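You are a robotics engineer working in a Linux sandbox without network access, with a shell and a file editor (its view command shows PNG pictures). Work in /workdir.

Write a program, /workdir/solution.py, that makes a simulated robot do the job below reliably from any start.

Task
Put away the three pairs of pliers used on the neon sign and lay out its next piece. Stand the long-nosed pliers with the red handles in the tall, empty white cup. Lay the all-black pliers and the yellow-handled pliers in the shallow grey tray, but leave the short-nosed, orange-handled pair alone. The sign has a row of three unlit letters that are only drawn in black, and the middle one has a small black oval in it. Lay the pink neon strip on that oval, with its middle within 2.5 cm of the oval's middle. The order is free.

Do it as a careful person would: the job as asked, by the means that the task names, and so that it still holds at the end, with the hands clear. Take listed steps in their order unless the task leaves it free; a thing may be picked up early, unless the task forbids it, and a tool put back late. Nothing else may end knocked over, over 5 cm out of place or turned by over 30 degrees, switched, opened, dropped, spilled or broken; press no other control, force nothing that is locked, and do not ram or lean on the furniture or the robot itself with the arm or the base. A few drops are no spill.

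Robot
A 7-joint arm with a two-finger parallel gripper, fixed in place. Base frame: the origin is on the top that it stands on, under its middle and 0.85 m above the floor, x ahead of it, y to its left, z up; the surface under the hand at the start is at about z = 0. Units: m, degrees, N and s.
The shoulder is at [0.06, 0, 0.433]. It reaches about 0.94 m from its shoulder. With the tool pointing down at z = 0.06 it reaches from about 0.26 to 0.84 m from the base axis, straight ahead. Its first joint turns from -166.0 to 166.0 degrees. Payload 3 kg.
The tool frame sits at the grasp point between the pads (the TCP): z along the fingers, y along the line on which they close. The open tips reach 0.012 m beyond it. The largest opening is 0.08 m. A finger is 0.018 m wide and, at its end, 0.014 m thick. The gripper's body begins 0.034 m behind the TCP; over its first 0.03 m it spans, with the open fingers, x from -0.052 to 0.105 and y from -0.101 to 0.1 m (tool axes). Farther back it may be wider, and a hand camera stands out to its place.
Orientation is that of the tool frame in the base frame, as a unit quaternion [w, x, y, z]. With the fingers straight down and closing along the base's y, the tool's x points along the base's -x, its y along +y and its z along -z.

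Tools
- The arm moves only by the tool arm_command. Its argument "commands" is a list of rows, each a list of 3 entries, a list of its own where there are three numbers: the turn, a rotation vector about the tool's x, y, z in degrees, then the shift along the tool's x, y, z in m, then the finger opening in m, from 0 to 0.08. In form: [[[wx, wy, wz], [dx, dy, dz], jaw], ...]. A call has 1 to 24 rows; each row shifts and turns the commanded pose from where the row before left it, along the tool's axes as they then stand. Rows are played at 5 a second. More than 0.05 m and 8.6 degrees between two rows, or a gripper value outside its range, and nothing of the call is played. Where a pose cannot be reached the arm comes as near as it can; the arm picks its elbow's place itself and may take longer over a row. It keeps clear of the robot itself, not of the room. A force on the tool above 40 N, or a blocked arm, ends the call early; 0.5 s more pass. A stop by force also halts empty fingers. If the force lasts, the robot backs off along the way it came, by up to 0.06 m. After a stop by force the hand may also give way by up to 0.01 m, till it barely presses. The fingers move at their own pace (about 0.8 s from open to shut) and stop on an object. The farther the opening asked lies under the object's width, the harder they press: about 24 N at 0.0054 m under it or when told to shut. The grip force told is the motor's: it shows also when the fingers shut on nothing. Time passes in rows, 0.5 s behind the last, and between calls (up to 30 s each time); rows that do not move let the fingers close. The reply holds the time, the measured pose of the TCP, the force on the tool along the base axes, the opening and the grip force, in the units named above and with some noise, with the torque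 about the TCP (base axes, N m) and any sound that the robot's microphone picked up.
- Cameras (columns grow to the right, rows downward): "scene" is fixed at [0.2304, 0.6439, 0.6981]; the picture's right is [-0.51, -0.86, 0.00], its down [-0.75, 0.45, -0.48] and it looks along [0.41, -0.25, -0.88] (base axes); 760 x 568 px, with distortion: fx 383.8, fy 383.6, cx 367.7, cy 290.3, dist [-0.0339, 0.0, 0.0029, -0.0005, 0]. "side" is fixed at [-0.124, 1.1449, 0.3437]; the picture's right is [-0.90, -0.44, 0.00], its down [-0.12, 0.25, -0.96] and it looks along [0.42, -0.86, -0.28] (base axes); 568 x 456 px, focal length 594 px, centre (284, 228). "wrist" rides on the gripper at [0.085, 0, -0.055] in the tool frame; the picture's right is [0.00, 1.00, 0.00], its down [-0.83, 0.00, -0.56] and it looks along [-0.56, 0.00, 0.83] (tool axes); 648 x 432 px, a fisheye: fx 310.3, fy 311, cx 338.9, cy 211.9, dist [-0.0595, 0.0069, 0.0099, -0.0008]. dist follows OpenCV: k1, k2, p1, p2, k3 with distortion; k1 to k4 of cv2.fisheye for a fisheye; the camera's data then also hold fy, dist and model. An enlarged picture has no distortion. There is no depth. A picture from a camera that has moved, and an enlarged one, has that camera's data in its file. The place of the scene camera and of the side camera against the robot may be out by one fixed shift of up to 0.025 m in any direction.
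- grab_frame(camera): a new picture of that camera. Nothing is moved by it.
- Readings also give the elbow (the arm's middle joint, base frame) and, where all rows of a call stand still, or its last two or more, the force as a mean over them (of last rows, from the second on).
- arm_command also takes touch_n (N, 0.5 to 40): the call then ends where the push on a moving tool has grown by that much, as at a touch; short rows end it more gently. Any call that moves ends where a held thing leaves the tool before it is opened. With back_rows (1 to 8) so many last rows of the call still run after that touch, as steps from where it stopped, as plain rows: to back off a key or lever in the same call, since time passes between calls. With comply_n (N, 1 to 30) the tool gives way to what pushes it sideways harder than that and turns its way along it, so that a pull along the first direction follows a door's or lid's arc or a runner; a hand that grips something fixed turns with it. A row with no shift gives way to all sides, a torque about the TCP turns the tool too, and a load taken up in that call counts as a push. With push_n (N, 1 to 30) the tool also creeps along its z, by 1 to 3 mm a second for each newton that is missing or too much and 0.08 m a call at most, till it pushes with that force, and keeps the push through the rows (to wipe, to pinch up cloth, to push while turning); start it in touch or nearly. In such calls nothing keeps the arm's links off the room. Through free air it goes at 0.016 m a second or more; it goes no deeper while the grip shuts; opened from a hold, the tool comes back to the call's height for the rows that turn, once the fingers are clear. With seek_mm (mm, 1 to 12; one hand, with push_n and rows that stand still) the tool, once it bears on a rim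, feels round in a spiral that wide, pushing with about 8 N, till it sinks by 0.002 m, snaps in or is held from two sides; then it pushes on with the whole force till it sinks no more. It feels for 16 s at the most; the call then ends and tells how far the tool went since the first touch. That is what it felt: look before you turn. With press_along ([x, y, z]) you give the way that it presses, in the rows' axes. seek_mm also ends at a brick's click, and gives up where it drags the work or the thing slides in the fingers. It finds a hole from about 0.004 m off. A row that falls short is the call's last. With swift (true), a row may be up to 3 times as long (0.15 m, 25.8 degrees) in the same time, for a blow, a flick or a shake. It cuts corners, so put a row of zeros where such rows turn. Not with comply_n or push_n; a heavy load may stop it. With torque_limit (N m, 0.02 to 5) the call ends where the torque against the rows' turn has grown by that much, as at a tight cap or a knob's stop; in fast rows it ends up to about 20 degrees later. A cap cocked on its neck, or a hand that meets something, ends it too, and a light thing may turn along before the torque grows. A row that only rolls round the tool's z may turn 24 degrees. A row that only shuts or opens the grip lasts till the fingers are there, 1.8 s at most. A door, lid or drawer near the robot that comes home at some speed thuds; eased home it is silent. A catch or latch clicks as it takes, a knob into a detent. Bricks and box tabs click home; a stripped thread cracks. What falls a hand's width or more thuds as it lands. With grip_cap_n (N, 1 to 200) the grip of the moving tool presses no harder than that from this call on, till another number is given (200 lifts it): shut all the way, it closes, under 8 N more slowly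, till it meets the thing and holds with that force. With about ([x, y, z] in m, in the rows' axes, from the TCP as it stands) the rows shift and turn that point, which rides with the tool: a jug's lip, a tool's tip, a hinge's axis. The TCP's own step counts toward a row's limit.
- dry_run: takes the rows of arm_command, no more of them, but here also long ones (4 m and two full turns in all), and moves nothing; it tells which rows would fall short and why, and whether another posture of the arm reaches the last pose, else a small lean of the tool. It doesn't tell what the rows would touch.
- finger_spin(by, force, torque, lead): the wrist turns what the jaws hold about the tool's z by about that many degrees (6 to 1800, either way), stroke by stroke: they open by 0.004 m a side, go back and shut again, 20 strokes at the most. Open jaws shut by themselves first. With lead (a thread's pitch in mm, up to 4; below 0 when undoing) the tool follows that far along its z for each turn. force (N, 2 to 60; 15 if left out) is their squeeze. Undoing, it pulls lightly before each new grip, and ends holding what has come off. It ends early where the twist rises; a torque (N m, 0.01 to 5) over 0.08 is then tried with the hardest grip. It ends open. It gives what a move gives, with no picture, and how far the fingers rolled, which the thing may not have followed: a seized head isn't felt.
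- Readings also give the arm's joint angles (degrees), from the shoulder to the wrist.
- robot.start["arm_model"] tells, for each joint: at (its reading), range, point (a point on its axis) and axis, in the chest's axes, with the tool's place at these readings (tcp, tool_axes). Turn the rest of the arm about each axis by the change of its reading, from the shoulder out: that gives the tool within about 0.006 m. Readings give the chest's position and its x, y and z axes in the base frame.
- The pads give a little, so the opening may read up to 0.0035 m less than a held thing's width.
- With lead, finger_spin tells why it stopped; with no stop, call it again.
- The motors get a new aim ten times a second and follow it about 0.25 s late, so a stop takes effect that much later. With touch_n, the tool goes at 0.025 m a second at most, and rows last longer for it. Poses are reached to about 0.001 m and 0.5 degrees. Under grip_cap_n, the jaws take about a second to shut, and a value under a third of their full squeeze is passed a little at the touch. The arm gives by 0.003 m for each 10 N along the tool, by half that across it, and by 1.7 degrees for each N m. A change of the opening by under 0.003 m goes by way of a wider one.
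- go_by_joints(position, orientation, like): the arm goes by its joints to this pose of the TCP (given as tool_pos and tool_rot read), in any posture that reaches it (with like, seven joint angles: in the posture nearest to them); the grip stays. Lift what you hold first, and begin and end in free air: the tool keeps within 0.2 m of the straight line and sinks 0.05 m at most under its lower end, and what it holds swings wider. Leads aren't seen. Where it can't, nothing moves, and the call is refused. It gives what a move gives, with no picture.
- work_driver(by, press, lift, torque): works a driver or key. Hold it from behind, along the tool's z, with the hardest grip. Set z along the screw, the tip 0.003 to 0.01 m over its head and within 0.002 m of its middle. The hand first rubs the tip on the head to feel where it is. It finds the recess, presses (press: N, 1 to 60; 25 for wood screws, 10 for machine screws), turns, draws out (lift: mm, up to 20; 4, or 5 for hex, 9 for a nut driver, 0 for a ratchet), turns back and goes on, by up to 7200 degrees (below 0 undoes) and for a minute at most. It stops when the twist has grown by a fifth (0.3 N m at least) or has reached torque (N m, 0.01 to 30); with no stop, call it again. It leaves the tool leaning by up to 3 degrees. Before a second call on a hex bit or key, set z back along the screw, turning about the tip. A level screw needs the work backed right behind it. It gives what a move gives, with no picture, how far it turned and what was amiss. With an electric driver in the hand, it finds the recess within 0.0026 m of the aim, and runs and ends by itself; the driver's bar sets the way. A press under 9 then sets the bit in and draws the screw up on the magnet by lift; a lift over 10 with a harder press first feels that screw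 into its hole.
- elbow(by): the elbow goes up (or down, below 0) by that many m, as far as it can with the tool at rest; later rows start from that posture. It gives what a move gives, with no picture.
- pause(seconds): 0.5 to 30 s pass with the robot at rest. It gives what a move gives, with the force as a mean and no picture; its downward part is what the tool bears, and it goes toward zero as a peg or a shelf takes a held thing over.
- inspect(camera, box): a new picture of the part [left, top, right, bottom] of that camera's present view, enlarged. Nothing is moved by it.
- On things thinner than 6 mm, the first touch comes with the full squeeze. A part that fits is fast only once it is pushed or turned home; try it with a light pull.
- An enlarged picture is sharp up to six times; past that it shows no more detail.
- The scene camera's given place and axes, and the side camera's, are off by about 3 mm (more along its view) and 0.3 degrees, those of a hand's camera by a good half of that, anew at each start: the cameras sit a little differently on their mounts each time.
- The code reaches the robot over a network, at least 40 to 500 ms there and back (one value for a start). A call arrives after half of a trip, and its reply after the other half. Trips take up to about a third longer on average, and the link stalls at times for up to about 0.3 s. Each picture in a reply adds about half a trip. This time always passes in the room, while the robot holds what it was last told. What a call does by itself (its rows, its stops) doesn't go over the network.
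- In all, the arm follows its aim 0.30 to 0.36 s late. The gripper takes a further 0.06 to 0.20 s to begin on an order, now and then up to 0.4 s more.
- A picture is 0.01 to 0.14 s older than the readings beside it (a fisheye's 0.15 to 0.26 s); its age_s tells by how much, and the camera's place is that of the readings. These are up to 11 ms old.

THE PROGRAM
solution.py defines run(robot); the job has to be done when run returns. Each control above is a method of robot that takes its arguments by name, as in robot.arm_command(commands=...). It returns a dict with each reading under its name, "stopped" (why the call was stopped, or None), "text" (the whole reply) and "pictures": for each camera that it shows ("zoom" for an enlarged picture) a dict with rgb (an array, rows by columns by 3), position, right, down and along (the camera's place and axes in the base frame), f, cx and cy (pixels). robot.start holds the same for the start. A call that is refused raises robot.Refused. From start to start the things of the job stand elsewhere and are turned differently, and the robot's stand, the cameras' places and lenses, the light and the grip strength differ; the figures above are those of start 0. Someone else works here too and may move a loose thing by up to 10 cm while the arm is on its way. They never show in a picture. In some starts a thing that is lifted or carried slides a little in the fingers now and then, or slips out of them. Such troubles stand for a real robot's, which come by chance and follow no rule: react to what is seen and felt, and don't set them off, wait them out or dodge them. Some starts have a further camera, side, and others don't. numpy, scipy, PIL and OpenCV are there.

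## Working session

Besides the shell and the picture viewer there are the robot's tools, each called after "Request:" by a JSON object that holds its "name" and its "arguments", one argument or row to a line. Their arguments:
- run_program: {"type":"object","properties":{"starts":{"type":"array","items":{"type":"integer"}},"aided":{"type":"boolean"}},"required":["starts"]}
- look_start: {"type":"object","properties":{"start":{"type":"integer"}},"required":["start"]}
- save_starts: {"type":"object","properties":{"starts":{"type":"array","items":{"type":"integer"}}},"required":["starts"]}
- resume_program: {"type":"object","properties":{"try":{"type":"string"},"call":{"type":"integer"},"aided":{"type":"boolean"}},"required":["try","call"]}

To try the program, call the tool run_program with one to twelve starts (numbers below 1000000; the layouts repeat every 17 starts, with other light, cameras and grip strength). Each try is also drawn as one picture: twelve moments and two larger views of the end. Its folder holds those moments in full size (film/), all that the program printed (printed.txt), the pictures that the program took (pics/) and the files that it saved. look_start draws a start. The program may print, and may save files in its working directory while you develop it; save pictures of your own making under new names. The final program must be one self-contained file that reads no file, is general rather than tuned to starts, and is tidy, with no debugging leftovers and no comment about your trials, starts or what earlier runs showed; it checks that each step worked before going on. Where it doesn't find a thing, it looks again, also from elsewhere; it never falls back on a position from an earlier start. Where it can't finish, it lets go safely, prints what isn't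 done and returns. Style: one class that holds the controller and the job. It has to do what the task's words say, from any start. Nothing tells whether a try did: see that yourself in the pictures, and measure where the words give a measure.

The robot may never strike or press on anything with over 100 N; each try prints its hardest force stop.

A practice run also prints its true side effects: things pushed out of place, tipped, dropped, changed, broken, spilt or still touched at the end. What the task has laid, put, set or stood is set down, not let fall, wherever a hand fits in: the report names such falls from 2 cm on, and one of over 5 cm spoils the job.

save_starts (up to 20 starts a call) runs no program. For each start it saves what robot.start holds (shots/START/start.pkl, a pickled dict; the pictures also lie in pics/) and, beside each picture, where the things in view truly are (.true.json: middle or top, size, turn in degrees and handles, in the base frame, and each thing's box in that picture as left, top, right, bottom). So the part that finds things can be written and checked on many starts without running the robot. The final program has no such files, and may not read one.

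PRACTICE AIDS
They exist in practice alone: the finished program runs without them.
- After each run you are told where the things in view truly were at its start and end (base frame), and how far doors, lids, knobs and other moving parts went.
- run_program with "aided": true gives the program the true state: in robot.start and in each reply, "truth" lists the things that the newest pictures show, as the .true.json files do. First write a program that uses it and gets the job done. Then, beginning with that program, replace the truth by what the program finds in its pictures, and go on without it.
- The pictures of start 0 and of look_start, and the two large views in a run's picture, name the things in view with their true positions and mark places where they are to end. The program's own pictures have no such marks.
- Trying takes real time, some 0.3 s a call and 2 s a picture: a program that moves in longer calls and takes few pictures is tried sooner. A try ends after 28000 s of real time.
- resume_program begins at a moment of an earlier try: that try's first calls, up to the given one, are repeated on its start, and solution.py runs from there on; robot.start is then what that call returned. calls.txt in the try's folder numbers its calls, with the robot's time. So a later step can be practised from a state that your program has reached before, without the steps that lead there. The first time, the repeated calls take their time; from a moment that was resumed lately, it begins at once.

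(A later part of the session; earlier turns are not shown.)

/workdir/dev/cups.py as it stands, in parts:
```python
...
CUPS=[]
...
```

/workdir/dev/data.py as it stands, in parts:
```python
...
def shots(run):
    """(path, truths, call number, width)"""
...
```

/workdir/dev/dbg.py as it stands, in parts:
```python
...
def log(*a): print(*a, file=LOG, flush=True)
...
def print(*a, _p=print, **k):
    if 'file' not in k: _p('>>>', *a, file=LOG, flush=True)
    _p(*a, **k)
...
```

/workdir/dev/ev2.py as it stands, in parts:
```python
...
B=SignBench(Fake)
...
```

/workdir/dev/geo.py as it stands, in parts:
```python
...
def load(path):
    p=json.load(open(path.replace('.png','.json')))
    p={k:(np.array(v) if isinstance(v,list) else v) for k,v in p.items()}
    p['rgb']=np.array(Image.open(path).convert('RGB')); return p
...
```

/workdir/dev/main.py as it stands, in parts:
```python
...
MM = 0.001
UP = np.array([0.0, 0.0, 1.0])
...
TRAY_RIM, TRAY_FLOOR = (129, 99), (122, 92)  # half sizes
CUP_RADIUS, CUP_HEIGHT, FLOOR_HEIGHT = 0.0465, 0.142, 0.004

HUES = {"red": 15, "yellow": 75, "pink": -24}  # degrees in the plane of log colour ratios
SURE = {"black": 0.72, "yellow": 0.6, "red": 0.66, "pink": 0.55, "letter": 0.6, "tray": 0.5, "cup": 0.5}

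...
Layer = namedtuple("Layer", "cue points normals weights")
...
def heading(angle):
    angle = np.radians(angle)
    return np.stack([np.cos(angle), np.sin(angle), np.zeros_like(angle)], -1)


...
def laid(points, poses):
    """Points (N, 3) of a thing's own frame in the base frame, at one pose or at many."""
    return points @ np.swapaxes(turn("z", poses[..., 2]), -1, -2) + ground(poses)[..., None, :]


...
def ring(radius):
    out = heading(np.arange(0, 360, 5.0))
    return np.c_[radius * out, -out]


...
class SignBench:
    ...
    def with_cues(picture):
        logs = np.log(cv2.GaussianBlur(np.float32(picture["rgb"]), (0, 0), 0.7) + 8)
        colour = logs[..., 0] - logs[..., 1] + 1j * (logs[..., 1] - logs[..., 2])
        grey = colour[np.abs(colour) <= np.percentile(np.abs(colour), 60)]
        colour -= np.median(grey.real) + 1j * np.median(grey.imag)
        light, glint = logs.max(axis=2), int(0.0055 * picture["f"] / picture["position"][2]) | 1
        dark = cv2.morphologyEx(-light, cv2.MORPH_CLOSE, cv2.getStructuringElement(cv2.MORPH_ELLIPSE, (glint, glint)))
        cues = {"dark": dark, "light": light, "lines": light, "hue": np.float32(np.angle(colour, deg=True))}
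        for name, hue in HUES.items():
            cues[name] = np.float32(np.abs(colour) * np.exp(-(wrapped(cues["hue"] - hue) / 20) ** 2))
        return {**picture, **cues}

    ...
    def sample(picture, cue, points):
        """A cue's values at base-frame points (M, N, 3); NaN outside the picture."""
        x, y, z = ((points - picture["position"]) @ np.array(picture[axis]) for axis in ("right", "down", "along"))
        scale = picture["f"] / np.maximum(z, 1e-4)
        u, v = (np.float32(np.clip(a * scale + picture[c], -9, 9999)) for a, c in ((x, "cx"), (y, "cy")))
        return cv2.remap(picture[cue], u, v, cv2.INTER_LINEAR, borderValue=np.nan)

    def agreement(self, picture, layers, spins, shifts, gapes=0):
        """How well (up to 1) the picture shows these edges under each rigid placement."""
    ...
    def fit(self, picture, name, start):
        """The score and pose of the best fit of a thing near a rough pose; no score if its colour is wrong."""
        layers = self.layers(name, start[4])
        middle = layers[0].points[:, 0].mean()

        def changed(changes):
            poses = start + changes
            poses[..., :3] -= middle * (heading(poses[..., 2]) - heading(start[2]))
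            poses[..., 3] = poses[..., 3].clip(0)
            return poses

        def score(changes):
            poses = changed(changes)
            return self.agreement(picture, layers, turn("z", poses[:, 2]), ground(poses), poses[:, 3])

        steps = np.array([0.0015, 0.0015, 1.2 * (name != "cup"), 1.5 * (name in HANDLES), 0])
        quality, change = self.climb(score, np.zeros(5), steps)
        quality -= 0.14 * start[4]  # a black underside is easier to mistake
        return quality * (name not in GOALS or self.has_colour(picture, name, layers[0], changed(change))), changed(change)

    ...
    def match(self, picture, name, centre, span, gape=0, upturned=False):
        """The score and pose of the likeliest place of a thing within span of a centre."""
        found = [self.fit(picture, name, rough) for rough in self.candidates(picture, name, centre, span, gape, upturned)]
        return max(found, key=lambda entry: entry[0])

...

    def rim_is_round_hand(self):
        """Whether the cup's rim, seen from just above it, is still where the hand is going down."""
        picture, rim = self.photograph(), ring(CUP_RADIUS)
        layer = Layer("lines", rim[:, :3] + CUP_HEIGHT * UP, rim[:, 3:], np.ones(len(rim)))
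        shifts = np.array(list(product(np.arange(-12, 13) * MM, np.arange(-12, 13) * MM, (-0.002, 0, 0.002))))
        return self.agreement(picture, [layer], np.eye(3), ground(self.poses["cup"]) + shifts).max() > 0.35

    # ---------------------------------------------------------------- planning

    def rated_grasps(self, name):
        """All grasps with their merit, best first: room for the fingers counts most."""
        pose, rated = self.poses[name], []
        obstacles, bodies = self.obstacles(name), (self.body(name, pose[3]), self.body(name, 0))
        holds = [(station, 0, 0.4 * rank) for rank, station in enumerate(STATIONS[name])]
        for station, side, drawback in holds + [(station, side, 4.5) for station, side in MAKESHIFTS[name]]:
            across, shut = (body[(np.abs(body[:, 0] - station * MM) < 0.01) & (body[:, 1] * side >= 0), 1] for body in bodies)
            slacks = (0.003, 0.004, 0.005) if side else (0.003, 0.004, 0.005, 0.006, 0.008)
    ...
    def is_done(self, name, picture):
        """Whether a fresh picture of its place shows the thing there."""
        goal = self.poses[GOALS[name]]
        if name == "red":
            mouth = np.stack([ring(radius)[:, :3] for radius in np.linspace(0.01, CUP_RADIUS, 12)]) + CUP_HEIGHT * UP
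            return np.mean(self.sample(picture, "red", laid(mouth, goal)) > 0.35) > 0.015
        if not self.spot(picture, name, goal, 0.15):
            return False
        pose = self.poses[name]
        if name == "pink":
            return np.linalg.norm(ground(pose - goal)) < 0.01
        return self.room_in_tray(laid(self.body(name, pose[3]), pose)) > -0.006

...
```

View /workdir/dev/a.png

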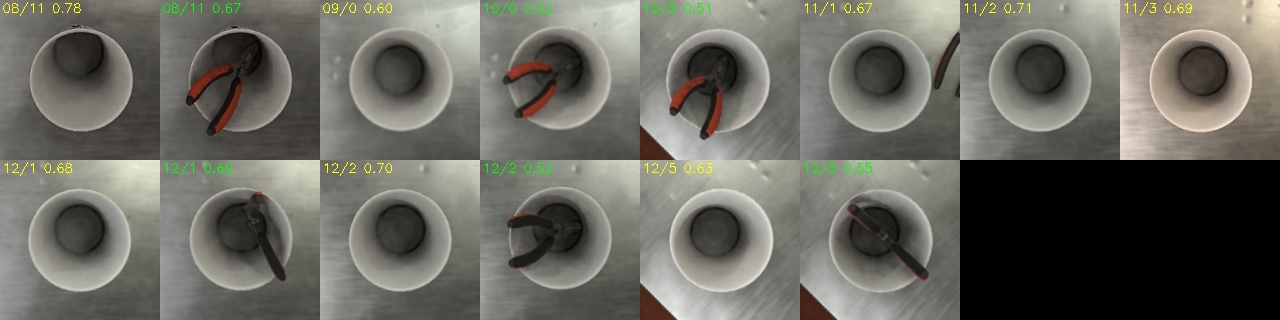

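```bash
cd /workdir; sed -n '/^#187 /,/^#213 /p' runs/012_start2/log.txt | grep -v match | cut -c1-220; sed -n '/^#78 /,/^#83 /p;/^#112 /,/^#117 /p' runs/012_start2/log.txt | cut -c1-160; sed -n '/^#80 /,/^#84 /p' runs/012_start1/log.txt | cut -c1-160
```

```text
#187 PIC
   DONE? red False
#188 go_ t=376.7 [0.059, 0.6673, 0.2495] w 0.0797  [88.9, 45.3, 1.6, 75.1, -0.9, 79.7, 0.6]
#190 PIC
#191 go_ t=382.4 [0.0418, 0.6604, 0.2493] w 0.0797  [93.0, 40.4, 2.5, 84.3, -15.0, 71.7, -33.3]
#193 PIC
#194 go_ t=391.6 [0.458, -0.3974, 0.5395] w 0.0797  [-43.5, 14.8, -1.9, 80.5, 0.6, 104.6, 0.0]
#196 PIC
#197 go_ t=396.0 [0.6226, 0.0007, 0.5391] w 0.0797  [-0.8, 15.1, 1.0, 80.2, -0.2, 105.1, 0.3]
#199 PIC
#200 go_ t=401.6 [0.459, 0.397, 0.5395] w 0.0797  [43.8, 14.9, 1.4, 80.3, -0.4, 104.8, 0.4]
#202 PIC
#203 go_ t=406.1 [0.0605, 0.5619, 0.5391] w 0.0797  [89.1, 14.8, 1.0, 80.6, -0.2, 104.7, 0.1]
#205 PIC
#206 go_ t=412.6 [0.524, -0.129, 0.2156] w 0.0716 the force on the tool passed its limit at 52 N (the readings are from after the stop) F[-2.4, -3.6, 1.1] [-29.0, 42.7, 11.1, 92.9, 4.3, 101.5, -22.7]
>>> red pliers into the cup: the arm was stopped on its way
#207 arm t=415.6 [0.5237, -0.1307, 0.2163] w 0.08  
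#208 arm t=416.5 [0.5255, -0.1248, 0.2407] w 0.08  
#209 go_ t=420.7 [0.0498, 0.6722, 0.3391] w 0.08  [89.0, 41.6, 2.9, 67.9, -1.8, 90.6, 0.8]
#211 PIC
   DONE? red False
#212 go_ t=426.6 [0.5166, -0.4433, 0.2497] w 0.08  [-43.4, 39.0, -1.0, 85.9, 0.6, 75.2, -0.3]
#214 PIC
#215 go_ t=434.3 [0.7779, 0.2846, 0.2907] w 0.08  [21.3, 43.6, 0.5, 77.1, -0.4, 49.3, 0.4]
#217 PIC
#218 go_ t=442.0 [0.0653, 0.6661, 0.2494] w 0.08  [88.1, 44.8, 2.1, 76.0, -1.5, 79.0, 0.9]
#220 PIC
#221 go_ t=451.0 [0.5237, -0.4256, 0.2496] w 0.08  [-38.0, 34.7, -1.3, 94.2, -13.2, 67.2, -33.2]
#223 PIC
#224 go_ t=458.1 [0.8193, 0.1134, 0.3063] w 0.08  [5.6, 42.2, -0.3, 77.6, 22.5, 52.6, -74.1]
#226 PIC
#227 go_ t=466.5 [0.0477, 0.6591, 0.2488] w 0.08  [92.6, 40.0, 2.3, 85.2, -15.0, 70.9, -32.8]
#229 PIC
#230 go_ t=475.3 [0.4572, -0.3982, 0.5389] w 0.08  [-43.5, 14.9, -1.8, 80.5, 0.4, 104.7, -0.5]
#232 PIC
#233 go_ t=480.7 [0.6227, -0.0003, 0.5389] w 0.08  [-0.5, 14.9, 0.6, 80.4, -0.1, 104.7, 0.0]
#235 PIC
#236 go_ t=485.1 [0.4578, 0.3979, 0.5392] w 0.08  [43.0, 14.8, 2.3, 80.5, -0.4, 104.6, 0.4]
#238 PIC
#239 go_ t=490.6 [0.061, 0.562, 0.5391] w 0.08  [88.2, 14.6, 2.0, 80.9, -0.3, 104.4, 0.1]
#241 PIC
#242 go_ t=498.0 [0.517, -0.4424, 0.2489] w 0.08  [-44.2, 39.0, 0.2, 86.1, -0.1, 75.0, 0.1]
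#244 PIC
#245 go_ t=506.0 [0.7796, 0.2864, 0.2907] w 0.08  [21.2, 44.1, 0.6, 76.3, -0.5, 49.7, 0.4]
#247 PIC
#248 go_ t=513.2 [0.065, 0.6665, 0.2495] w 0.08  [88.0, 45.1, 2.1, 75.3, -1.3, 79.6, 0.7]
#250 PIC
#251 go_ t=523.0 [0.524, -0.4247, 0.2491] w 0.08  [-37.4, 34.7, -2.0, 94.3, -12.6, 67.1, -33.7]
#253 PIC
#254 go_ t=529.7 [0.8205, 0.117, 0.3075] w 0.08  [6.0, 42.4, -0.6, 77.0, 22.4, 52.8, -73.5]
#256 PIC
#257 go_ t=537.3 [0.047, 0.6608, 0.2495] w 0.08  [92.8, 40.4, 2.2, 84.4, -15.1, 71.5, -32.9]
#259 PIC
#260 go_ t=543.3 [-0.0939, 0.5724, 0.551] w 0.08  [101.4, 12.9, 4.3, 82.3, -1.0, 94.5, 0.6]
#262 PIC
#263 go_ t=547.7 [0.3112, 0.5372, 0.5508] w 0.08  [63.9, 13.1, 1.2, 82.0, -0.2, 94.7, -0.2]
#265 PIC
#266 go_ t=552.9 [0.4338, 0.1751, 0.5396] w 0.08  [24.8, -13.3, 0.3, 114.7, 0.0, 98.5, 0.2]
#268 PIC
#269 go_ t=557.7 [0.6166, -0.2028, 0.5513] w 0.08  [-19.0, 12.9, -1.2, 82.2, 0.3, 94.7, -0.3]
#271 PIC
#272 go_ t=562.4 [0.1869, -0.475, 0.5396] w 0.08  [-67.7, 1.0, -7.4, 98.7, 0.1, 100.5, -0.3]
#274 PIC
#275 go_ t=570.3 [0.0305, 0.6781, 0.2492] w 0.08  [91.9, 47.9, 0.9, 70.5, -0.7, 81.6, 0.5]
#277 PIC
#278 go_ t=577.9 [0.794, 0.1314, 0.2904] w 0.08  [10.4, 38.2, -0.2, 86.7, 0.1, 45.0, -0.1]
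#280 PIC
#281 go_ t=587.0 [0.0146, 0.6698, 0.2503] w 0.08  [98.5, 42.3, -1.7, 81.0, -12.3, 72.5, -34.9]
#283 PIC
#284 go_ t=595.2 [0.8557, 0.0349, 0.2908] w 0.08  [0.9, 53.0, 0.0, 59.4, 9.3, 62.2, -58.3]
#286 PIC
>>> red pliers into the cup: nothing like the red one was found
#287 arm t=601.1 [0.8557, 0.035, 0.2908] w 0.08  
#288 go_ t=603.5 [0.4146, 0.3967, 0.2494] w 0.08  [46.8, 22.0, 1.5, 114.4, -0.6, 63.4, 0.5]
#290 PIC
   GRASP pink [0.0, -0.0018, 0.0, 0.0, 0.0085, 0.0205, 0.017, 0.0]
#291 go_ t=607.0 [0.3998, 0.3787, 0.1102] w 0.08  [46.6, 30.8, 1.1, 132.8, -2.0, 16.2, -40.0]
#293 PIC
   tubes 1022
   GRASP pink [0.0, -0.0018, 0.0, 0.0, 0.0085, 0.0205, 0.017, 0.0]
#294 arm t=610.0 [0.4002, 0.3807, 0.1102] w 0.0201  
#295 arm t=613.9 [0.3995, 0.3796, 0.0343] w 0.0201  
#296 arm t=617.7 [0.4019, 0.3817, 0.0164] w 0.0201 stopped in row 16: TOUCH F[0.4, 0.2, 0.9] 
#297 arm t=618.6 [0.4019, 0.3817, 0.0175] w 0.0201  
#298 arm t=620.2 [0.4019, 0.3817, 0.0176] w 0.0074  
      TRUE pink [0.4, 0.378, 0.01, 93.0, 1.0] rel 0.0087
#299 arm t=621.7 [0.4016, 0.3799, 0.0478] w 0.0074  
      TRUE pink [0.4, 0.376, 0.041, 93.0, 1.0] rel 0.008
#300 arm t=625.5 [0.4948, 0.2186, 0.1096] w 0.0074  
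      TRUE pink [0.491, 0.219, 0.102, 34.0, 1.0] rel 0.0085
#302 PIC
   GAUGE pink [0.76, 0.85] [0.0, -0.0018, 0.0, 0.0, 0.0085, 0.0194, 0.0176, 0.0] [0.0029, 0.0, 0.0, -8.4836, 0.0, 0.0, -0.0, 0.0]
   UNMOVED letter True
#303 arm t=628.5 [0.4971, 0.2187, 0.1098] w 0.0074  
      TRUE pink [0.495, 0.219, 0.102, 33.0, 8.0] rel 0.0081
#305 PIC
   GAUGE pink [0.88, 0.88] [0.0029, -0.0018, 0.0, -8.4836, 0.0085, 0.0194, 0.0176, 0.0] [-0.0001, 0.0, 0.0, 0.0, 0.0, 0.0, 0.0, 0.0]
   UNMOVED letter True
#306 arm t=633.8 [0.4965, 0.2175, 0.0349] w 0.0075  
      TRUE pink [0.495, 0.219, 0.027, 35.0, 8.0] rel 0.0082
#307 arm t=636.2 [0.4971, 0.2183, 0.0242] w 0.0075 stopped in row 9: TOUCH F[-0.2, -0.8, 0.7] 
      TRUE pink [0.496, 0.22, 0.017, 35.0, 8.0] rel 0.0075
#308 arm t=637.1 [0.4958, 0.2182, 0.025] w 0.0075  
#309 arm t=638.6 [0.4962, 0.2184, 0.026] w 0.0195  
      TRUE pink [0.496, 0.22, 0.01, 35.0, 0.0] rel 0.0161
#310 arm t=639.9 [0.496, 0.2176, 0.0456] w 0.0195  
#311 arm t=640.9 [0.4955, 0.2177, 0.1099] w 0.0195  
#312 arm t=642.6 [0.4956, 0.2178, 0.1098] w 0.0801  
#313 arm t=643.5 [0.4962, 0.2163, 0.1397] w 0.0801  
#314 go_ t=645.7 [0.5155, 0.2294, 0.2495] w 0.0801  [28.2, 18.9, -1.5, 119.3, 0.6, 61.8, -0.4]
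#316 PIC
   DONE? pink True
#317 go_ t=648.3 [0.5169, 0.2299, 0.2494] w 0.0801  [28.2, 19.1, -1.5, 119.0, 0.6, 61.9, -0.5]
#319 PIC
   DONE? pink True
#320 go_ t=652.6 [0.3967, 0.6651, 0.3114] w 0.0801  [62.4, 53.5, 1.3, 52.2, -0.9, 84.4, 0.3]
#322 PIC
   DONE? black True
   DONE? yellow True
#323 go_ t=657.0 [0.0496, 0.6718, 0.3396] w 0.0801  [89.5, 41.5, 2.1, 68.1, -1.4, 90.6, 0.8]
#325 PIC
   DONE? red False
#326 arm t=660.4 [0.051, 0.6721, 0.3395] w 0.0801  
#327 go_ t=661.3 [0.0491, 0.6724, 0.3395] w 0.0801  [89.5, 41.7, 2.3, 67.8, -1.4, 90.7, 0.6]
#329 PIC
   DONE? red False
#330 go_ t=664.6 [0.0316, 0.6776, 0.2491] w 0.0801  [91.6, 47.8, 1.3, 70.7, -1.0, 81.6, 0.3]
#332 PIC
#333 go_ t=672.1 [0.794, 0.1302, 0.2908] w 0.0801  [10.1, 38.2, 0.0, 86.5, 0.0, 45.3, 0.1]
#335 PIC
#336 go_ t=679.7 [0.0135, 0.6694, 0.2495] w 0.0801  [98.8, 42.1, -1.8, 81.4, -12.4, 72.1, -34.9]
#338 PIC
#339 go_ t=688.7 [0.8557, 0.0357, 0.2908] w 0.0801  [0.9, 52.8, 0.1, 59.9, 9.0, 61.7, -58.2]
#341 PIC
#342 go_ t=695.5 [0.4572, -0.3971, 0.5395] w 0.0801  [-43.6, 14.4, -1.7, 81.0, 0.3, 104.2, -0.3]
#344 PIC
#345 go_ t=700.2 [0.6229, 0.0012, 0.5391] w 0.0801  [0.3, 14.7, -0.3, 80.7, 0.2, 104.4, -0.1]
#347 PIC
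#348 go_ t=704.9 [0.4578, 0.3986, 0.5392] w 0.0801  [44.2, 14.8, 1.0, 80.5, -0.1, 104.5, 0.5]
#350 PIC
#351 go_ t=710.3 [0.0607, 0.5623, 0.5394] w 0.0801  [88.4, 15.0, 1.8, 80.3, -0.3, 105.0, 0.3]
#353 PIC
#354 go_ t=717.5 [0.5165, -0.4436, 0.2489] w 0.0801  [-42.4, 39.2, -2.3, 85.7, 1.6, 75.4, -1.0]
#356 PIC
#357 go_ t=725.6 [0.7788, 0.2901, 0.2907] w 0.0801  [21.8, 44.2, 0.3, 76.1, -0.4, 49.7, 0.3]
#359 PIC
#360 go_ t=733.0 [0.064, 0.6682, 0.2494] w 0.0801  [88.3, 45.5, 1.8, 74.7, -1.2, 79.9, 0.6]
#362 PIC
#363 go_ t=743.0 [0.5232, -0.4248, 0.2494] w 0.0801  [-37.5, 34.7, -1.9, 94.2, -12.6, 67.4, -33.5]
#365 PIC
#366 go_ t=749.7 [0.8204, 0.1207, 0.3078] w 0.0801  [5.9, 42.5, -0.1, 76.9, 22.4, 52.8, -73.5]
#368 PIC
#369 go_ t=757.5 [0.0471, 0.6626, 0.2496] w 0.0801  [92.1, 40.6, 3.1, 83.9, -15.6, 71.7, -33.0]
#371 PIC
#372 go_ t=763.7 [-0.0936, 0.573, 0.5515] w 0.0801  [102.1, 13.2, 3.3, 81.8, -0.5, 94.9, 0.5]
#374 PIC
#375 go_ t=768.2 [0.3114, 0.537, 0.5505] w 0.0801  [65.7, 13.2, -0.9, 81.9, 0.4, 94.9, -0.2]
#377 PIC
#378 go_ t=772.7 [0.4341, 0.1741, 0.5392] w 0.0801  [24.3, -13.2, 0.5, 114.7, 0.4, 98.6, -0.1]
#380 PIC
#381 go_ t=777.5 [0.617, -0.2028, 0.5514] w 0.0801  [-16.2, 13.2, -4.5, 81.9, 0.9, 94.9, -0.6]
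#383 PIC
#384 go_ t=782.3 [0.1872, -0.4755, 0.5397] w 0.0801  [-64.5, 1.1, -10.6, 98.5, 0.1, 100.5, -0.3]
#386 PIC
#387 go_ t=790.3 [0.0314, 0.677, 0.2488] w 0.0801  [91.9, 47.6, 0.9, 71.0, -0.7, 81.3, 0.6]
#389 PIC
#390 go_ t=797.8 [0.7936, 0.1263, 0.2909] w 0.0801  [9.8, 38.0, 0.0, 86.8, 0.4, 45.2, -0.4]
#392 PIC
#393 go_ t=804.1 [0.764, 0.3708, 0.2751] w 0.0801  [27.2, 61.2, 1.4, 45.5, -1.4, 73.5, 0.6]
#395 PIC
#396 go_ t=811.6 [0.014, 0.6691, 0.2496] w 0.0801  [98.6, 42.4, -1.6, 81.0, -12.4, 72.6, -34.8]
#398 PIC
#399 go_ t=819.5 [0.8544, 0.0296, 0.2907] w 0.0801  [1.0, 52.5, -0.8, 60.4, 10.1, 61.8, -58.5]
#401 PIC
#402 go_ t=825.2 [0.7883, 0.2664, 0.2907] w 0.0801  [17.5, 47.0, 1.5, 70.2, 8.2, 57.2, -58.6]
#404 PIC
>>> red pliers into the cup: nothing like the red one was found
#405 go_ t=831.8 [0.5162, 0.2304, 0.2495] w 0.0801  [27.8, 19.0, -0.9, 119.0, 0.1, 61.9, 0.0]
#407 PIC
   DONE? pink True
#408 go_ t=836.2 [0.396, 0.665, 0.3113] w 0.0801  [62.4, 53.3, 1.6, 52.6, -1.4, 84.2, 0.5]
#410 PIC
   DONE? black True
   DONE? yellow True
#411 go_ t=840.5 [0.0491, 0.6724, 0.3396] w 0.0801  [89.8, 41.7, 1.8, 67.8, -1.4, 90.7, 0.6]
#413 PIC
   DONE? red False
#414 arm t=843.1 [0.0501, 0.6733, 0.3391] w 0.0801  
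#415 go_ t=844.0 [0.0501, 0.6733, 0.3391] w 0.0801  [89.6, 41.9, 1.9, 67.4, -1.2, 90.9, 0.6]
#417 PIC
   DONE? red False
#418 go_ t=846.4 [0.0316, 0.6775, 0.2491] w 0.0801  [91.7, 47.8, 1.1, 70.6, -0.8, 81.7, 0.5]
#420 PIC
#421 go_ t=854.0 [0.7939, 0.126, 0.2905] w 0.0801  [9.9, 38.1, -0.2, 86.7, 0.6, 45.3, -0.6]
#423 PIC
#424 go_ t=860.6 [0.7637, 0.3709, 0.2754] w 0.0801  [27.2, 60.7, 1.1, 46.4, -1.1, 72.9, 0.5]
#426 PIC
#427 go_ t=868.1 [0.0138, 0.67, 0.2493] w 0.0801  [98.7, 42.3, -1.8, 81.3, -12.3, 72.2, -34.8]
#429 PIC
#430 go_ t=876.4 [0.8545, 0.0294, 0.2906] w 0.0801  [0.8, 52.5, -0.6, 60.5, 9.8, 61.7, -58.5]
#432 PIC
#433 go_ t=882.6 [0.789, 0.2658, 0.2903] w 0.0801  [17.4, 47.2, 1.6, 69.8, 8.1, 57.5, -58.5]
#435 PIC
#436 go_ t=889.6 [0.4574, -0.398, 0.5392] w 0.0801  [-43.5, 14.7, -1.7, 80.6, 0.3, 104.5, -0.3]
#438 PIC
#439 go_ t=895.0 [0.622, -0.0008, 0.5394] w 0.0801  [0.2, 14.6, -0.3, 80.8, 0.1, 104.4, -0.2]
#441 PIC
#442 go_ t=899.5 [0.4573, 0.3976, 0.5388] w 0.0801  [42.9, 14.6, 2.5, 80.9, -0.5, 104.3, 0.4]
#444 PIC
#445 go_ t=904.2 [0.0596, 0.5624, 0.5394] w 0.0801  [88.7, 14.6, 1.5, 80.8, -0.2, 104.4, 0.3]
#447 PIC
#448 go_ t=912.1 [0.5164, -0.442, 0.2492] w 0.0801  [-42.9, 38.8, -1.5, 86.4, 1.0, 74.8, -0.6]
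#450 PIC
#451 go_ t=919.9 [0.7791, 0.2849, 0.2904] w 0.0801  [21.1, 43.9, 0.7, 76.6, -0.8, 49.6, 0.4]
#453 PIC
#454 go_ t=927.9 [0.0652, 0.6671, 0.2494] w 0.0801  [88.1, 45.1, 2.0, 75.4, -1.4, 79.4, 0.7]
#456 PIC
#457 go_ t=937.5 [0.5234, -0.4244, 0.2487] w 0.0801  [-38.5, 34.6, -0.7, 94.5, -13.4, 67.0, -33.2]
#459 PIC
#460 go_ t=944.9 [0.8198, 0.1135, 0.3078] w 0.0801  [5.6, 42.2, -0.3, 77.4, 22.2, 52.7, -73.6]
#462 PIC
#463 go_ t=953.3 [0.0471, 0.6598, 0.2495] w 0.0801  [92.8, 40.1, 2.2, 84.9, -15.1, 71.2, -33.0]
#465 PIC
#466 go_ t=959.6 [-0.0935, 0.5728, 0.5516] w 0.0801  [101.5, 13.2, 4.2, 81.8, -1.1, 95.0, 0.5]
#468 PIC
#469 go_ t=964.1 [0.3114, 0.5369, 0.5509] w 0.0801  [64.7, 13.3, 0.2, 81.8, -0.1, 95.0, -0.1]
#471 PIC
#472 go_ t=968.6 [0.4342, 0.1742, 0.5397] w 0.0801  [25.8, -13.2, -0.8, 114.6, -0.1, 98.6, 0.1]
#474 PIC
#475 go_ t=973.2 [0.617, -0.2034, 0.5511] w 0.0801  [-18.9, 13.2, -1.5, 81.8, 0.5, 94.9, -0.3]
#477 PIC
#478 go_ t=978.2 [0.1872, -0.4759, 0.5393] w 0.0801  [-66.8, 1.0, -8.4, 98.7, 0.1, 100.2, -0.1]
#480 PIC
#481 go_ t=987.1 [0.0298, 0.6772, 0.2492] w 0.0801  [91.2, 47.5, 1.9, 71.2, -1.2, 81.2, 0.6]
#483 PIC
#484 go_ t=994.8 [0.792, 0.1205, 0.2906] w 0.0801  [9.3, 37.6, 0.1, 87.6, -0.3, 44.9, 0.1]
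#486 PIC
#487 go_ t=1002.1 [0.765, 0.3766, 0.2744] w 0.0801  [27.6, 62.8, 1.2, 42.6, -1.1, 74.5, 0.1]
#489 PIC
#490 go_ t=1010.2 [0.013, 0.6692, 0.2495] w 0.0801  [98.7, 42.0, -1.7, 81.6, -12.4, 72.0, -34.7]
#492 PIC
#493 go_ t=1018.4 [0.8519, 0.023, 0.2901] w 0.0801  [-0.2, 51.6, 0.5, 62.0, 8.7, 60.9, -58.3]
#495 PIC
#496 go_ t=1024.2 [0.7896, 0.272, 0.2904] w 0.0801  [17.7, 47.9, 1.7, 68.7, 8.2, 57.9, -58.5]
#498 PIC
>>> red pliers into the cup: nothing like the red one was found
#499 go_ t=1030.8 [0.5161, 0.2299, 0.2491] w 0.0801  [27.7, 19.0, -1.0, 119.1, 0.5, 61.7, -0.3]
#501 PIC
   DONE? pink True
#502 go_ t=1036.0 [0.3967, 0.6648, 0.3119] w 0.0801  [62.4, 53.0, 1.3, 52.9, -0.9, 83.9, 0.3]
#504 PIC
   DONE? black True
   DONE? yellow True
#505 go_ t=1040.4 [0.0495, 0.6719, 0.3388] w 0.0801  [89.7, 41.5, 1.8, 68.1, -1.2, 90.6, 0.7]
#507 PIC
   DONE? red False
>>> Not done: red pliers into the cup
cpu 270.140331707
#78 PIC
   GAUGE black [0.77, 0.78] [-0.05, 0.0, 0.0, 0.0, 0.0413, 0.0509, 0.0173, 0.0] [-0.003, 0.0, 0.0, 0.0, 0.0, 0.0, 0.0, 0.0]
   match tray 0 0.26 [0.3489, 0.6202, 37.2645, 0.0, 0.0]
   UNMOVED tray False
#79 arm t=164.9 [0.5094, 0.5666, 0.114] w 0.0389  
      TRUE black [0.519, 0.561, 0.106, 112.0, 3.0] rel 0.0137
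#80 arm t=169.0 [0.575, 0.5033, 0.3254] w 0.0376  
      TRUE black [0.576, 0.489, 0.316, 63.0, 1.0] rel 0.0171
#82 PIC
   match tray 0 0.55 [0.4111, 0.6991, 179.1954, 0.0, 0.0]
   match tray 0 0.55 [0.4111, 0.6991, 179.2024, 0.0, 0.0]
#83 arm t=176.6 [0.4732, 0.5996, 0.11] w 0.0376  
#112 PIC
   GAUGE yellow [0.6, 0.62] [-0.028, 0.0, 0.0, 0.0, 0.0475, 0.055, 0.017, 0.0] [0.0017, 0.0, 0.0, 0.0, 0.0, 0.0, 0.0, 0.0]
   match tray 0 0.31 [0.4041, 0.7052, 179.259, 0.0, 0.0]
   UNMOVED tray False
#113 arm t=242.7 [0.5483, 0.5336, 0.1126] w 0.0422  
      TRUE yellow [0.554, 0.528, 0.104, 102.0, 1.0] rel 0.0117
#114 arm t=246.2 [0.5746, 0.5011, 0.3251] w 0.0413  
      TRUE yellow [0.575, 0.492, 0.317, 72.0, 1.0] rel 0.0122
#116 PIC
   match tray 0 0.60 [0.412, 0.6995, 179.3683, 0.0, 0.0]
   match tray 0 0.60 [0.4122, 0.6995, 179.4373, 0.0, 0.0]
   match black 0 0.81 [0.3327, 0.6674, 211.254, 0.0, 0.0]
#117 arm t=254.3 [0.4589, 0.6443, 0.1117] w 0.0412  
#80 PIC
   match yellow 0 0.68 [0.5533, 0.0886, 96.8385, 0.3714, 0.0]
   tubes 837
   GRASP yellow [-0.035, 0.0, 0.0, 0.0, 0.0493, 0.0616, 0.017, 0.0]
#81 arm t=190.0 [0.5571, 0.0532, 0.1096] w 0.0621  
#82 arm t=193.7 [0.5592, 0.056, 0.0493] w 0.0621 stopped in row 14: TOUCH F[0.6, 0.3, 0.3] 
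#83 arm t=194.8 [0.5585, 0.0563, 0.0504] w 0.0621  
#84 arm t=196.3 [0.5584, 0.0561, 0.0502] w 0.0621  
```

View /workdir/runs/012_start2/film.png

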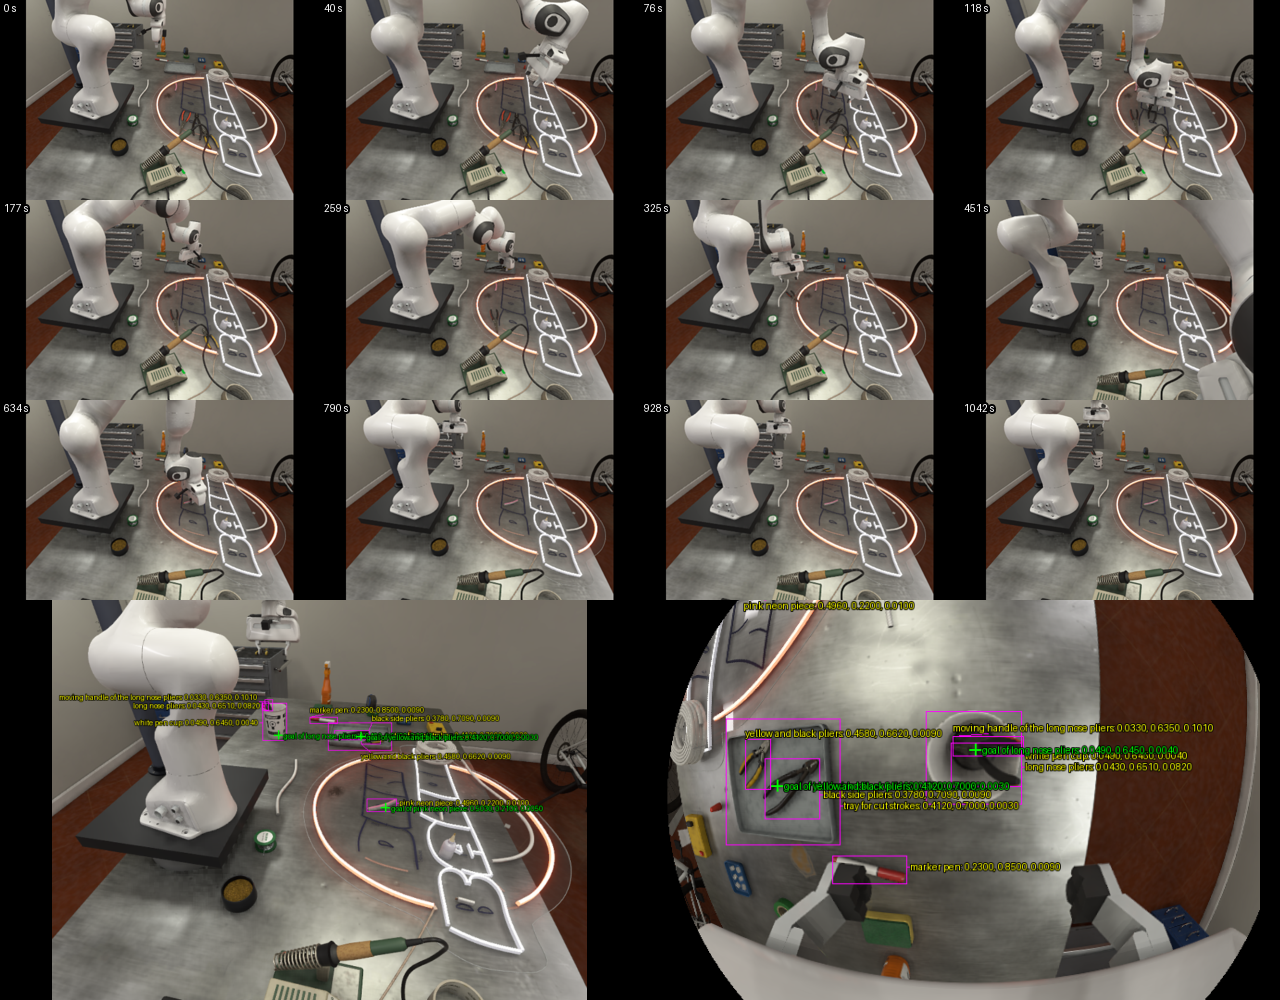

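```bash
cd /workdir; stat -c '%y %n' runs/012_start*/pics/000_scene.png runs/012_start*/pics/003_zoom.png runs/012_start*/film.png | cut -c12-19,36-; cd dev; cat > rim.py <<'E'
from ev2 import *
RIMS=[]
for d in sorted(glob.glob('/workdir/runs/01*')):
    run=os.path.basename(d);L=open(d+'/log.txt').read().split('\n');calls=[]
    for l in L:
        m=re.match(r'#(\d+) PIC',l)
        if m: n=int(m[1])
        if 'RIM' in l: calls.append(n)
    for f,T,n,w in shots(run):
        if n in calls: RIMS.append((run,n,f,T['cup']))
if __name__=='__main__':
    tiles=[]
    for run,n,f,t in RIMS:
        p=load(f);im=cv2.cvtColor(p['rgb'],cv2.COLOR_RGB2BGR);P=ring(CUP_RADIUS)[:,:3]+[t[0],t[1],CUP_HEIGHT]-p['position']
        for q in P:
            z=q@p['along'];cv2.circle(im,(int(q@p['right']/z*p['f']+p['cx']),int(q@p['down']/z*p['f']+p['cy'])),1,(0,255,0))
        tiles.append(cv2.resize(im,(400,400)));print(run,n,im.shape)
    while len(tiles)%3: tiles.append(tiles[0]*0)
    cv2.imwrite('a.png',np.vstack([np.hstack(tiles[k:k+3]) for k in range(0,len(tiles),3)]))
E
python3 rim.py
```

```text
00:00:00 runs/012_start1/pics/000_scene.png
00:00:00 runs/012_start2/pics/000_scene.png
00:00:00 runs/012_start5/pics/000_scene.png
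00:00:00 runs/012_start5/pics/003_zoom.png
00:00:00 runs/012_start1/film.png
00:00:00 runs/012_start2/film.png
00:00:00 runs/012_start5/film.png
010_start0 92 (648, 648, 3)
010_start5 183 (648, 648, 3)
012_start1 227 (648, 648, 3)
012_start1 237 (648, 648, 3)
012_start2 172 (648, 648, 3)
012_start5 131 (648, 648, 3)
```

View /workdir/dev/a.png

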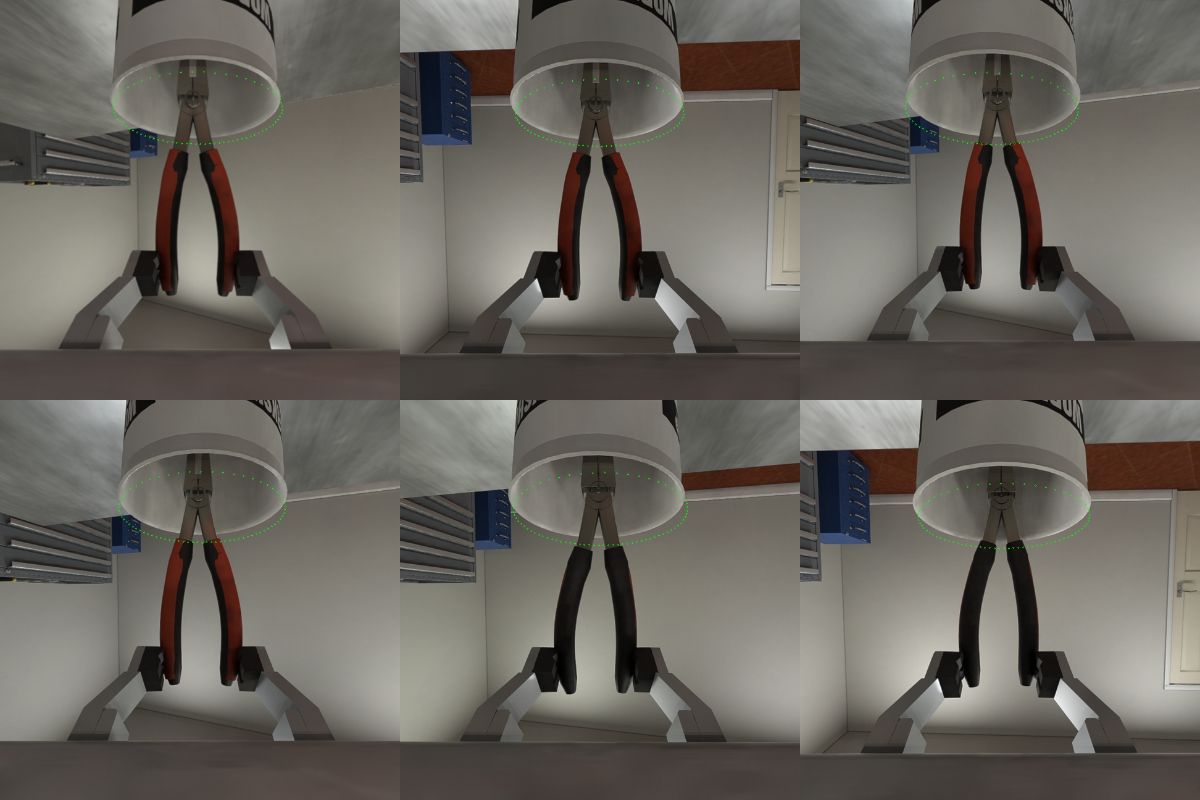

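```bash
cd /workdir/dev; cat > rim2.py <<'E'
from rim import *
for run,n,f,t in RIMS:
    p=B.with_cues(load(f));out=[]
    for r in (0.0455,0.0465,0.0475,0.0485):
      for kind in ('lines','light'):
        if kind=='lines': rim=ring(r);L=[Layer('lines',rim[:,:3],rim[:,3:],np.ones(len(rim)))]
        else:
            rim=np.vstack([ring(r+0.0005),ring(r-0.0025)*[1,1,1,-1,-1,-1]]);L=[Layer('light',rim[:,:3],rim[:,3:],np.ones(len(rim)))]
        sh=np.array(list(product(np.arange(-6,7)*MM,np.arange(-6,7)*MM,np.arange(128,146)*MM)))
        s=B.agreement(p,L,np.eye(3),sh+[t[0],t[1],0]);k=s.argmax();out.append(f'{kind[2]}{r*1e3:.1f}:{s[k]:.2f}{(sh[k]*1e3).round().astype(int).tolist()}'.replace(' ',''))
    print(run,n,' '.join(out))
E
OMP_NUM_THREADS=1 python3 rim2.py; grep -h -A12 '"white pen cup"' ../shots/0/pics/*scene*.true.json | tr -d ' \n' | cut -c1-300
```

```text
010_start0 92 n45.5:0.79[3,0,138] g45.5:0.64[3,0,137] n46.5:0.80[1,1,137] g46.5:0.61[1,1,136] n47.5:0.80[-1,2,136] g47.5:0.59[-2,2,135] n48.5:0.81[-4,3,135] g48.5:0.60[-4,3,134]
010_start5 183 n45.5:0.77[4,-2,138] g45.5:0.66[4,-3,137] n46.5:0.77[2,-1,137] g46.5:0.66[2,-1,136] n47.5:0.76[1,1,136] g47.5:0.70[1,1,135] n48.5:0.77[0,2,136] g48.5:0.68[-1,3,134]
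012_start1 227 n45.5:0.74[3,-1,136] g45.5:0.65[2,-2,135] n46.5:0.73[0,0,135] g46.5:0.68[0,-1,134] n47.5:0.73[-4,3,132] g47.5:0.67[-2,0,133] n48.5:0.73[-5,2,133] g48.5:0.62[-4,0,132]
012_start1 237 n45.5:0.73[3,0,136] g45.5:0.61[2,-1,135] n46.5:0.72[1,0,135] g46.5:0.65[0,-1,134] n47.5:0.73[-2,1,134] g47.5:0.67[-2,0,133] n48.5:0.74[-6,3,131] g48.5:0.64[-4,1,132]
012_start2 172 n45.5:0.74[-1,4,134] g45.5:0.64[3,1,136] n46.5:0.73[1,2,136] g46.5:0.66[1,2,135] n47.5:0.74[-6,5,132] g47.5:0.67[-1,2,134] n48.5:0.75[-4,3,134] g48.5:0.63[-5,3,132]
012_start5 131 n45.5:0.84[4,-3,138] g45.5:0.66[4,-3,137] n46.5:0.84[2,-1,137] g46.5:0.63[2,-1,136] n47.5:0.83[1,0,137] g47.5:0.67[2,0,136] n48.5:0.84[-1,3,135] g48.5:0.64[0,2,135]
{"time_s":0.0,"things":[{"name":"longnosepliers","centre":[0.45,0.006,0.009],"size":[0.169,0.032,0.01],"yaw":-104.0,"tilt":0,"foot_top_z":[0.004,0.014],"box":[532,219,593,246]},{"name":"whitepencup","top":[0.163,0.507,0.004],"size":[0.04,0.04],"yaw":41.0,"box":[444,441,526,521]},{"name":"blacksidepl
```

```bash
cd /workdir/dev; python3 - <<'E'
p='main.py'; s=open(p).read()
def rep(a,b):
    global s
    assert s.count(a)==1,a
    s=s.replace(a,b)
rep('0.0465, 0.142, 0.004','0.0472, 0.136, 0.004')
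rep('+ shifts).max() > 0.35','+ shifts).max() > 0.52')
rep('"red": 0.66,','"red": 0.74,')
rep('quality -= 0.14 * start[4]  #','quality -= (0.8 - SURE[name]) * start[4]  #')
rep('''            mouth = np.stack([ring(radius)[:, :3] for radius in np.linspace(0.01, CUP_RADIUS, 12)]) + CUP_HEIGHT * UP
            return np.mean(self.sample(picture, "red", laid(mouth, goal)) > 0.35) > 0.015
''','''            return self.handles_in_cup(picture) > 0.03
''')
rep('''    # ---------------------------------------------------------------- planning
''','''    def handles_in_cup(self, picture):
        """The share of the cup's white inner wall that something dark or red hides."""
        depths = np.linspace(0.004, 0.07, 16)
        wall = np.stack([ring(CUP_RADIUS - 0.004)[:, :3] + (CUP_HEIGHT - depth) * UP for depth in depths])
        shades = self.sample(picture, "white", laid(wall, self.poses["cup"]))
        return np.mean(shades < np.median(shades, axis=1, keepdims=True) - 0.6)

    # ---------------------------------------------------------------- planning
''')
rep('cues = {"dark": dark, "light": light, "lines": light, "hue": np.float32(np.angle(colour, deg=True))}',
    'cues = {"dark": dark, "light": light, "lines": light, "white": logs.min(axis=2),\n                "hue": np.float32(np.angle(colour, deg=True))}')
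open(p,'w').write(s)
E
cat > t3.py <<'E'
import sys; sys.argv=['',"00[7-9]|01"]
from cups import *
for run,n,full,p,pose,q in CUPS:
    B.poses['cup']=pose; print(run,n,full,f'{q:.2f}',f'{B.handles_in_cup(p):.3f}')
E
OMP_NUM_THREADS=1 python3 t3.py
cat > t4.py <<'E'
from ev2 import *
rng=np.random.default_rng(0)
for d in sorted(glob.glob('/workdir/runs/01*')):
    run=os.path.basename(d);calls={}
    for l in open(d+'/log.txt'):
        m=re.match(r'#(\d+) PIC',l)
        if m: n=int(m[1])
        if 'UNMOVED tray' in l: calls[n]=1
    for f,T,n,w in shots(run):
        if n in calls:
            p=B.with_cues(load(f));t=np.r_[T['tray'][:3],0,0]
            q0,p0=B.fit(p,'tray',t);q1,p1=B.match(p,'tray',t,0.12)
            fk=[]
            for k in range(8):
                sh=rng.uniform(0.025,0.1)*heading(rng.uniform(0,360));f0=t+np.r_[sh[:2],rng.uniform(-15,15),0,0]
                fk.append(B.fit(p,'tray',f0)[0])
            print(run,n,f'own {q0:.2f} d{np.linalg.norm((p0-t)[:2])*1e3:.0f} best {q1:.2f} d{np.linalg.norm((p1-t)[:2])*1e3:.0f} fakes',np.round(sorted(fk)[::-1],2)[[0,1,4]])
E
OMP_NUM_THREADS=1 python3 t4.py
```

```text
008_start11 251 False 0.78 0.022
008_start11 317 True 0.67 0.127
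009_start0 272 False 0.62 0.000
010_start0 103 True 0.55 0.113
010_start5 194 True 0.51 0.114
011_start1 523 False 0.68 0.000
011_start2 458 False 0.70 0.000
011_start3 305 False 0.70 0.000
012_start1 150 False 0.63 0.000
012_start1 248 True 0.64 0.095
012_start2 133 False 0.71 0.000
012_start2 183 True 0.66 0.105
012_start5 92 False 0.64 0.000
012_start5 142 True 0.53 0.052
010_start0 30 own 0.27 d5 best 0.27 d5 fakes [0.13 0.09 0.06]
010_start0 59 own 0.26 d2 best 0.26 d2 fakes [0.06 0.06 0.03]
010_start5 145 own 0.24 d4 best 0.26 d10 fakes [0.08 0.07 0.04]
011_start1 246 own 0.41 d1 best 0.41 d1 fakes [0.09 0.09 0.04]
011_start1 252 own 0.42 d2 best 0.42 d2 fakes [0.12 0.11 0.07]
011_start2 80 own 0.09 d3 best 0.16 d116 fakes [0.11 0.07 0.04]
012_start1 45 own 0.26 d3 best 0.26 d3 fakes [0.15 0.09 0.07]
012_start1 135 own 0.48 d1 best 0.48 d1 fakes [0.08 0.06 0.04]
012_start2 78 own 0.24 d5 best 0.26 d102 fakes [0.16 0.06 0.04]
012_start2 112 own 0.30 d3 best 0.31 d10 fakes [0.11 0.09 0.06]
012_start5 45 own 0.31 d4 best 0.31 d4 fakes [0.12 0.09 0.06]
012_start5 73 own 0.12 d4 best 0.24 d43 fakes [0.09 0.05 0.03]
```

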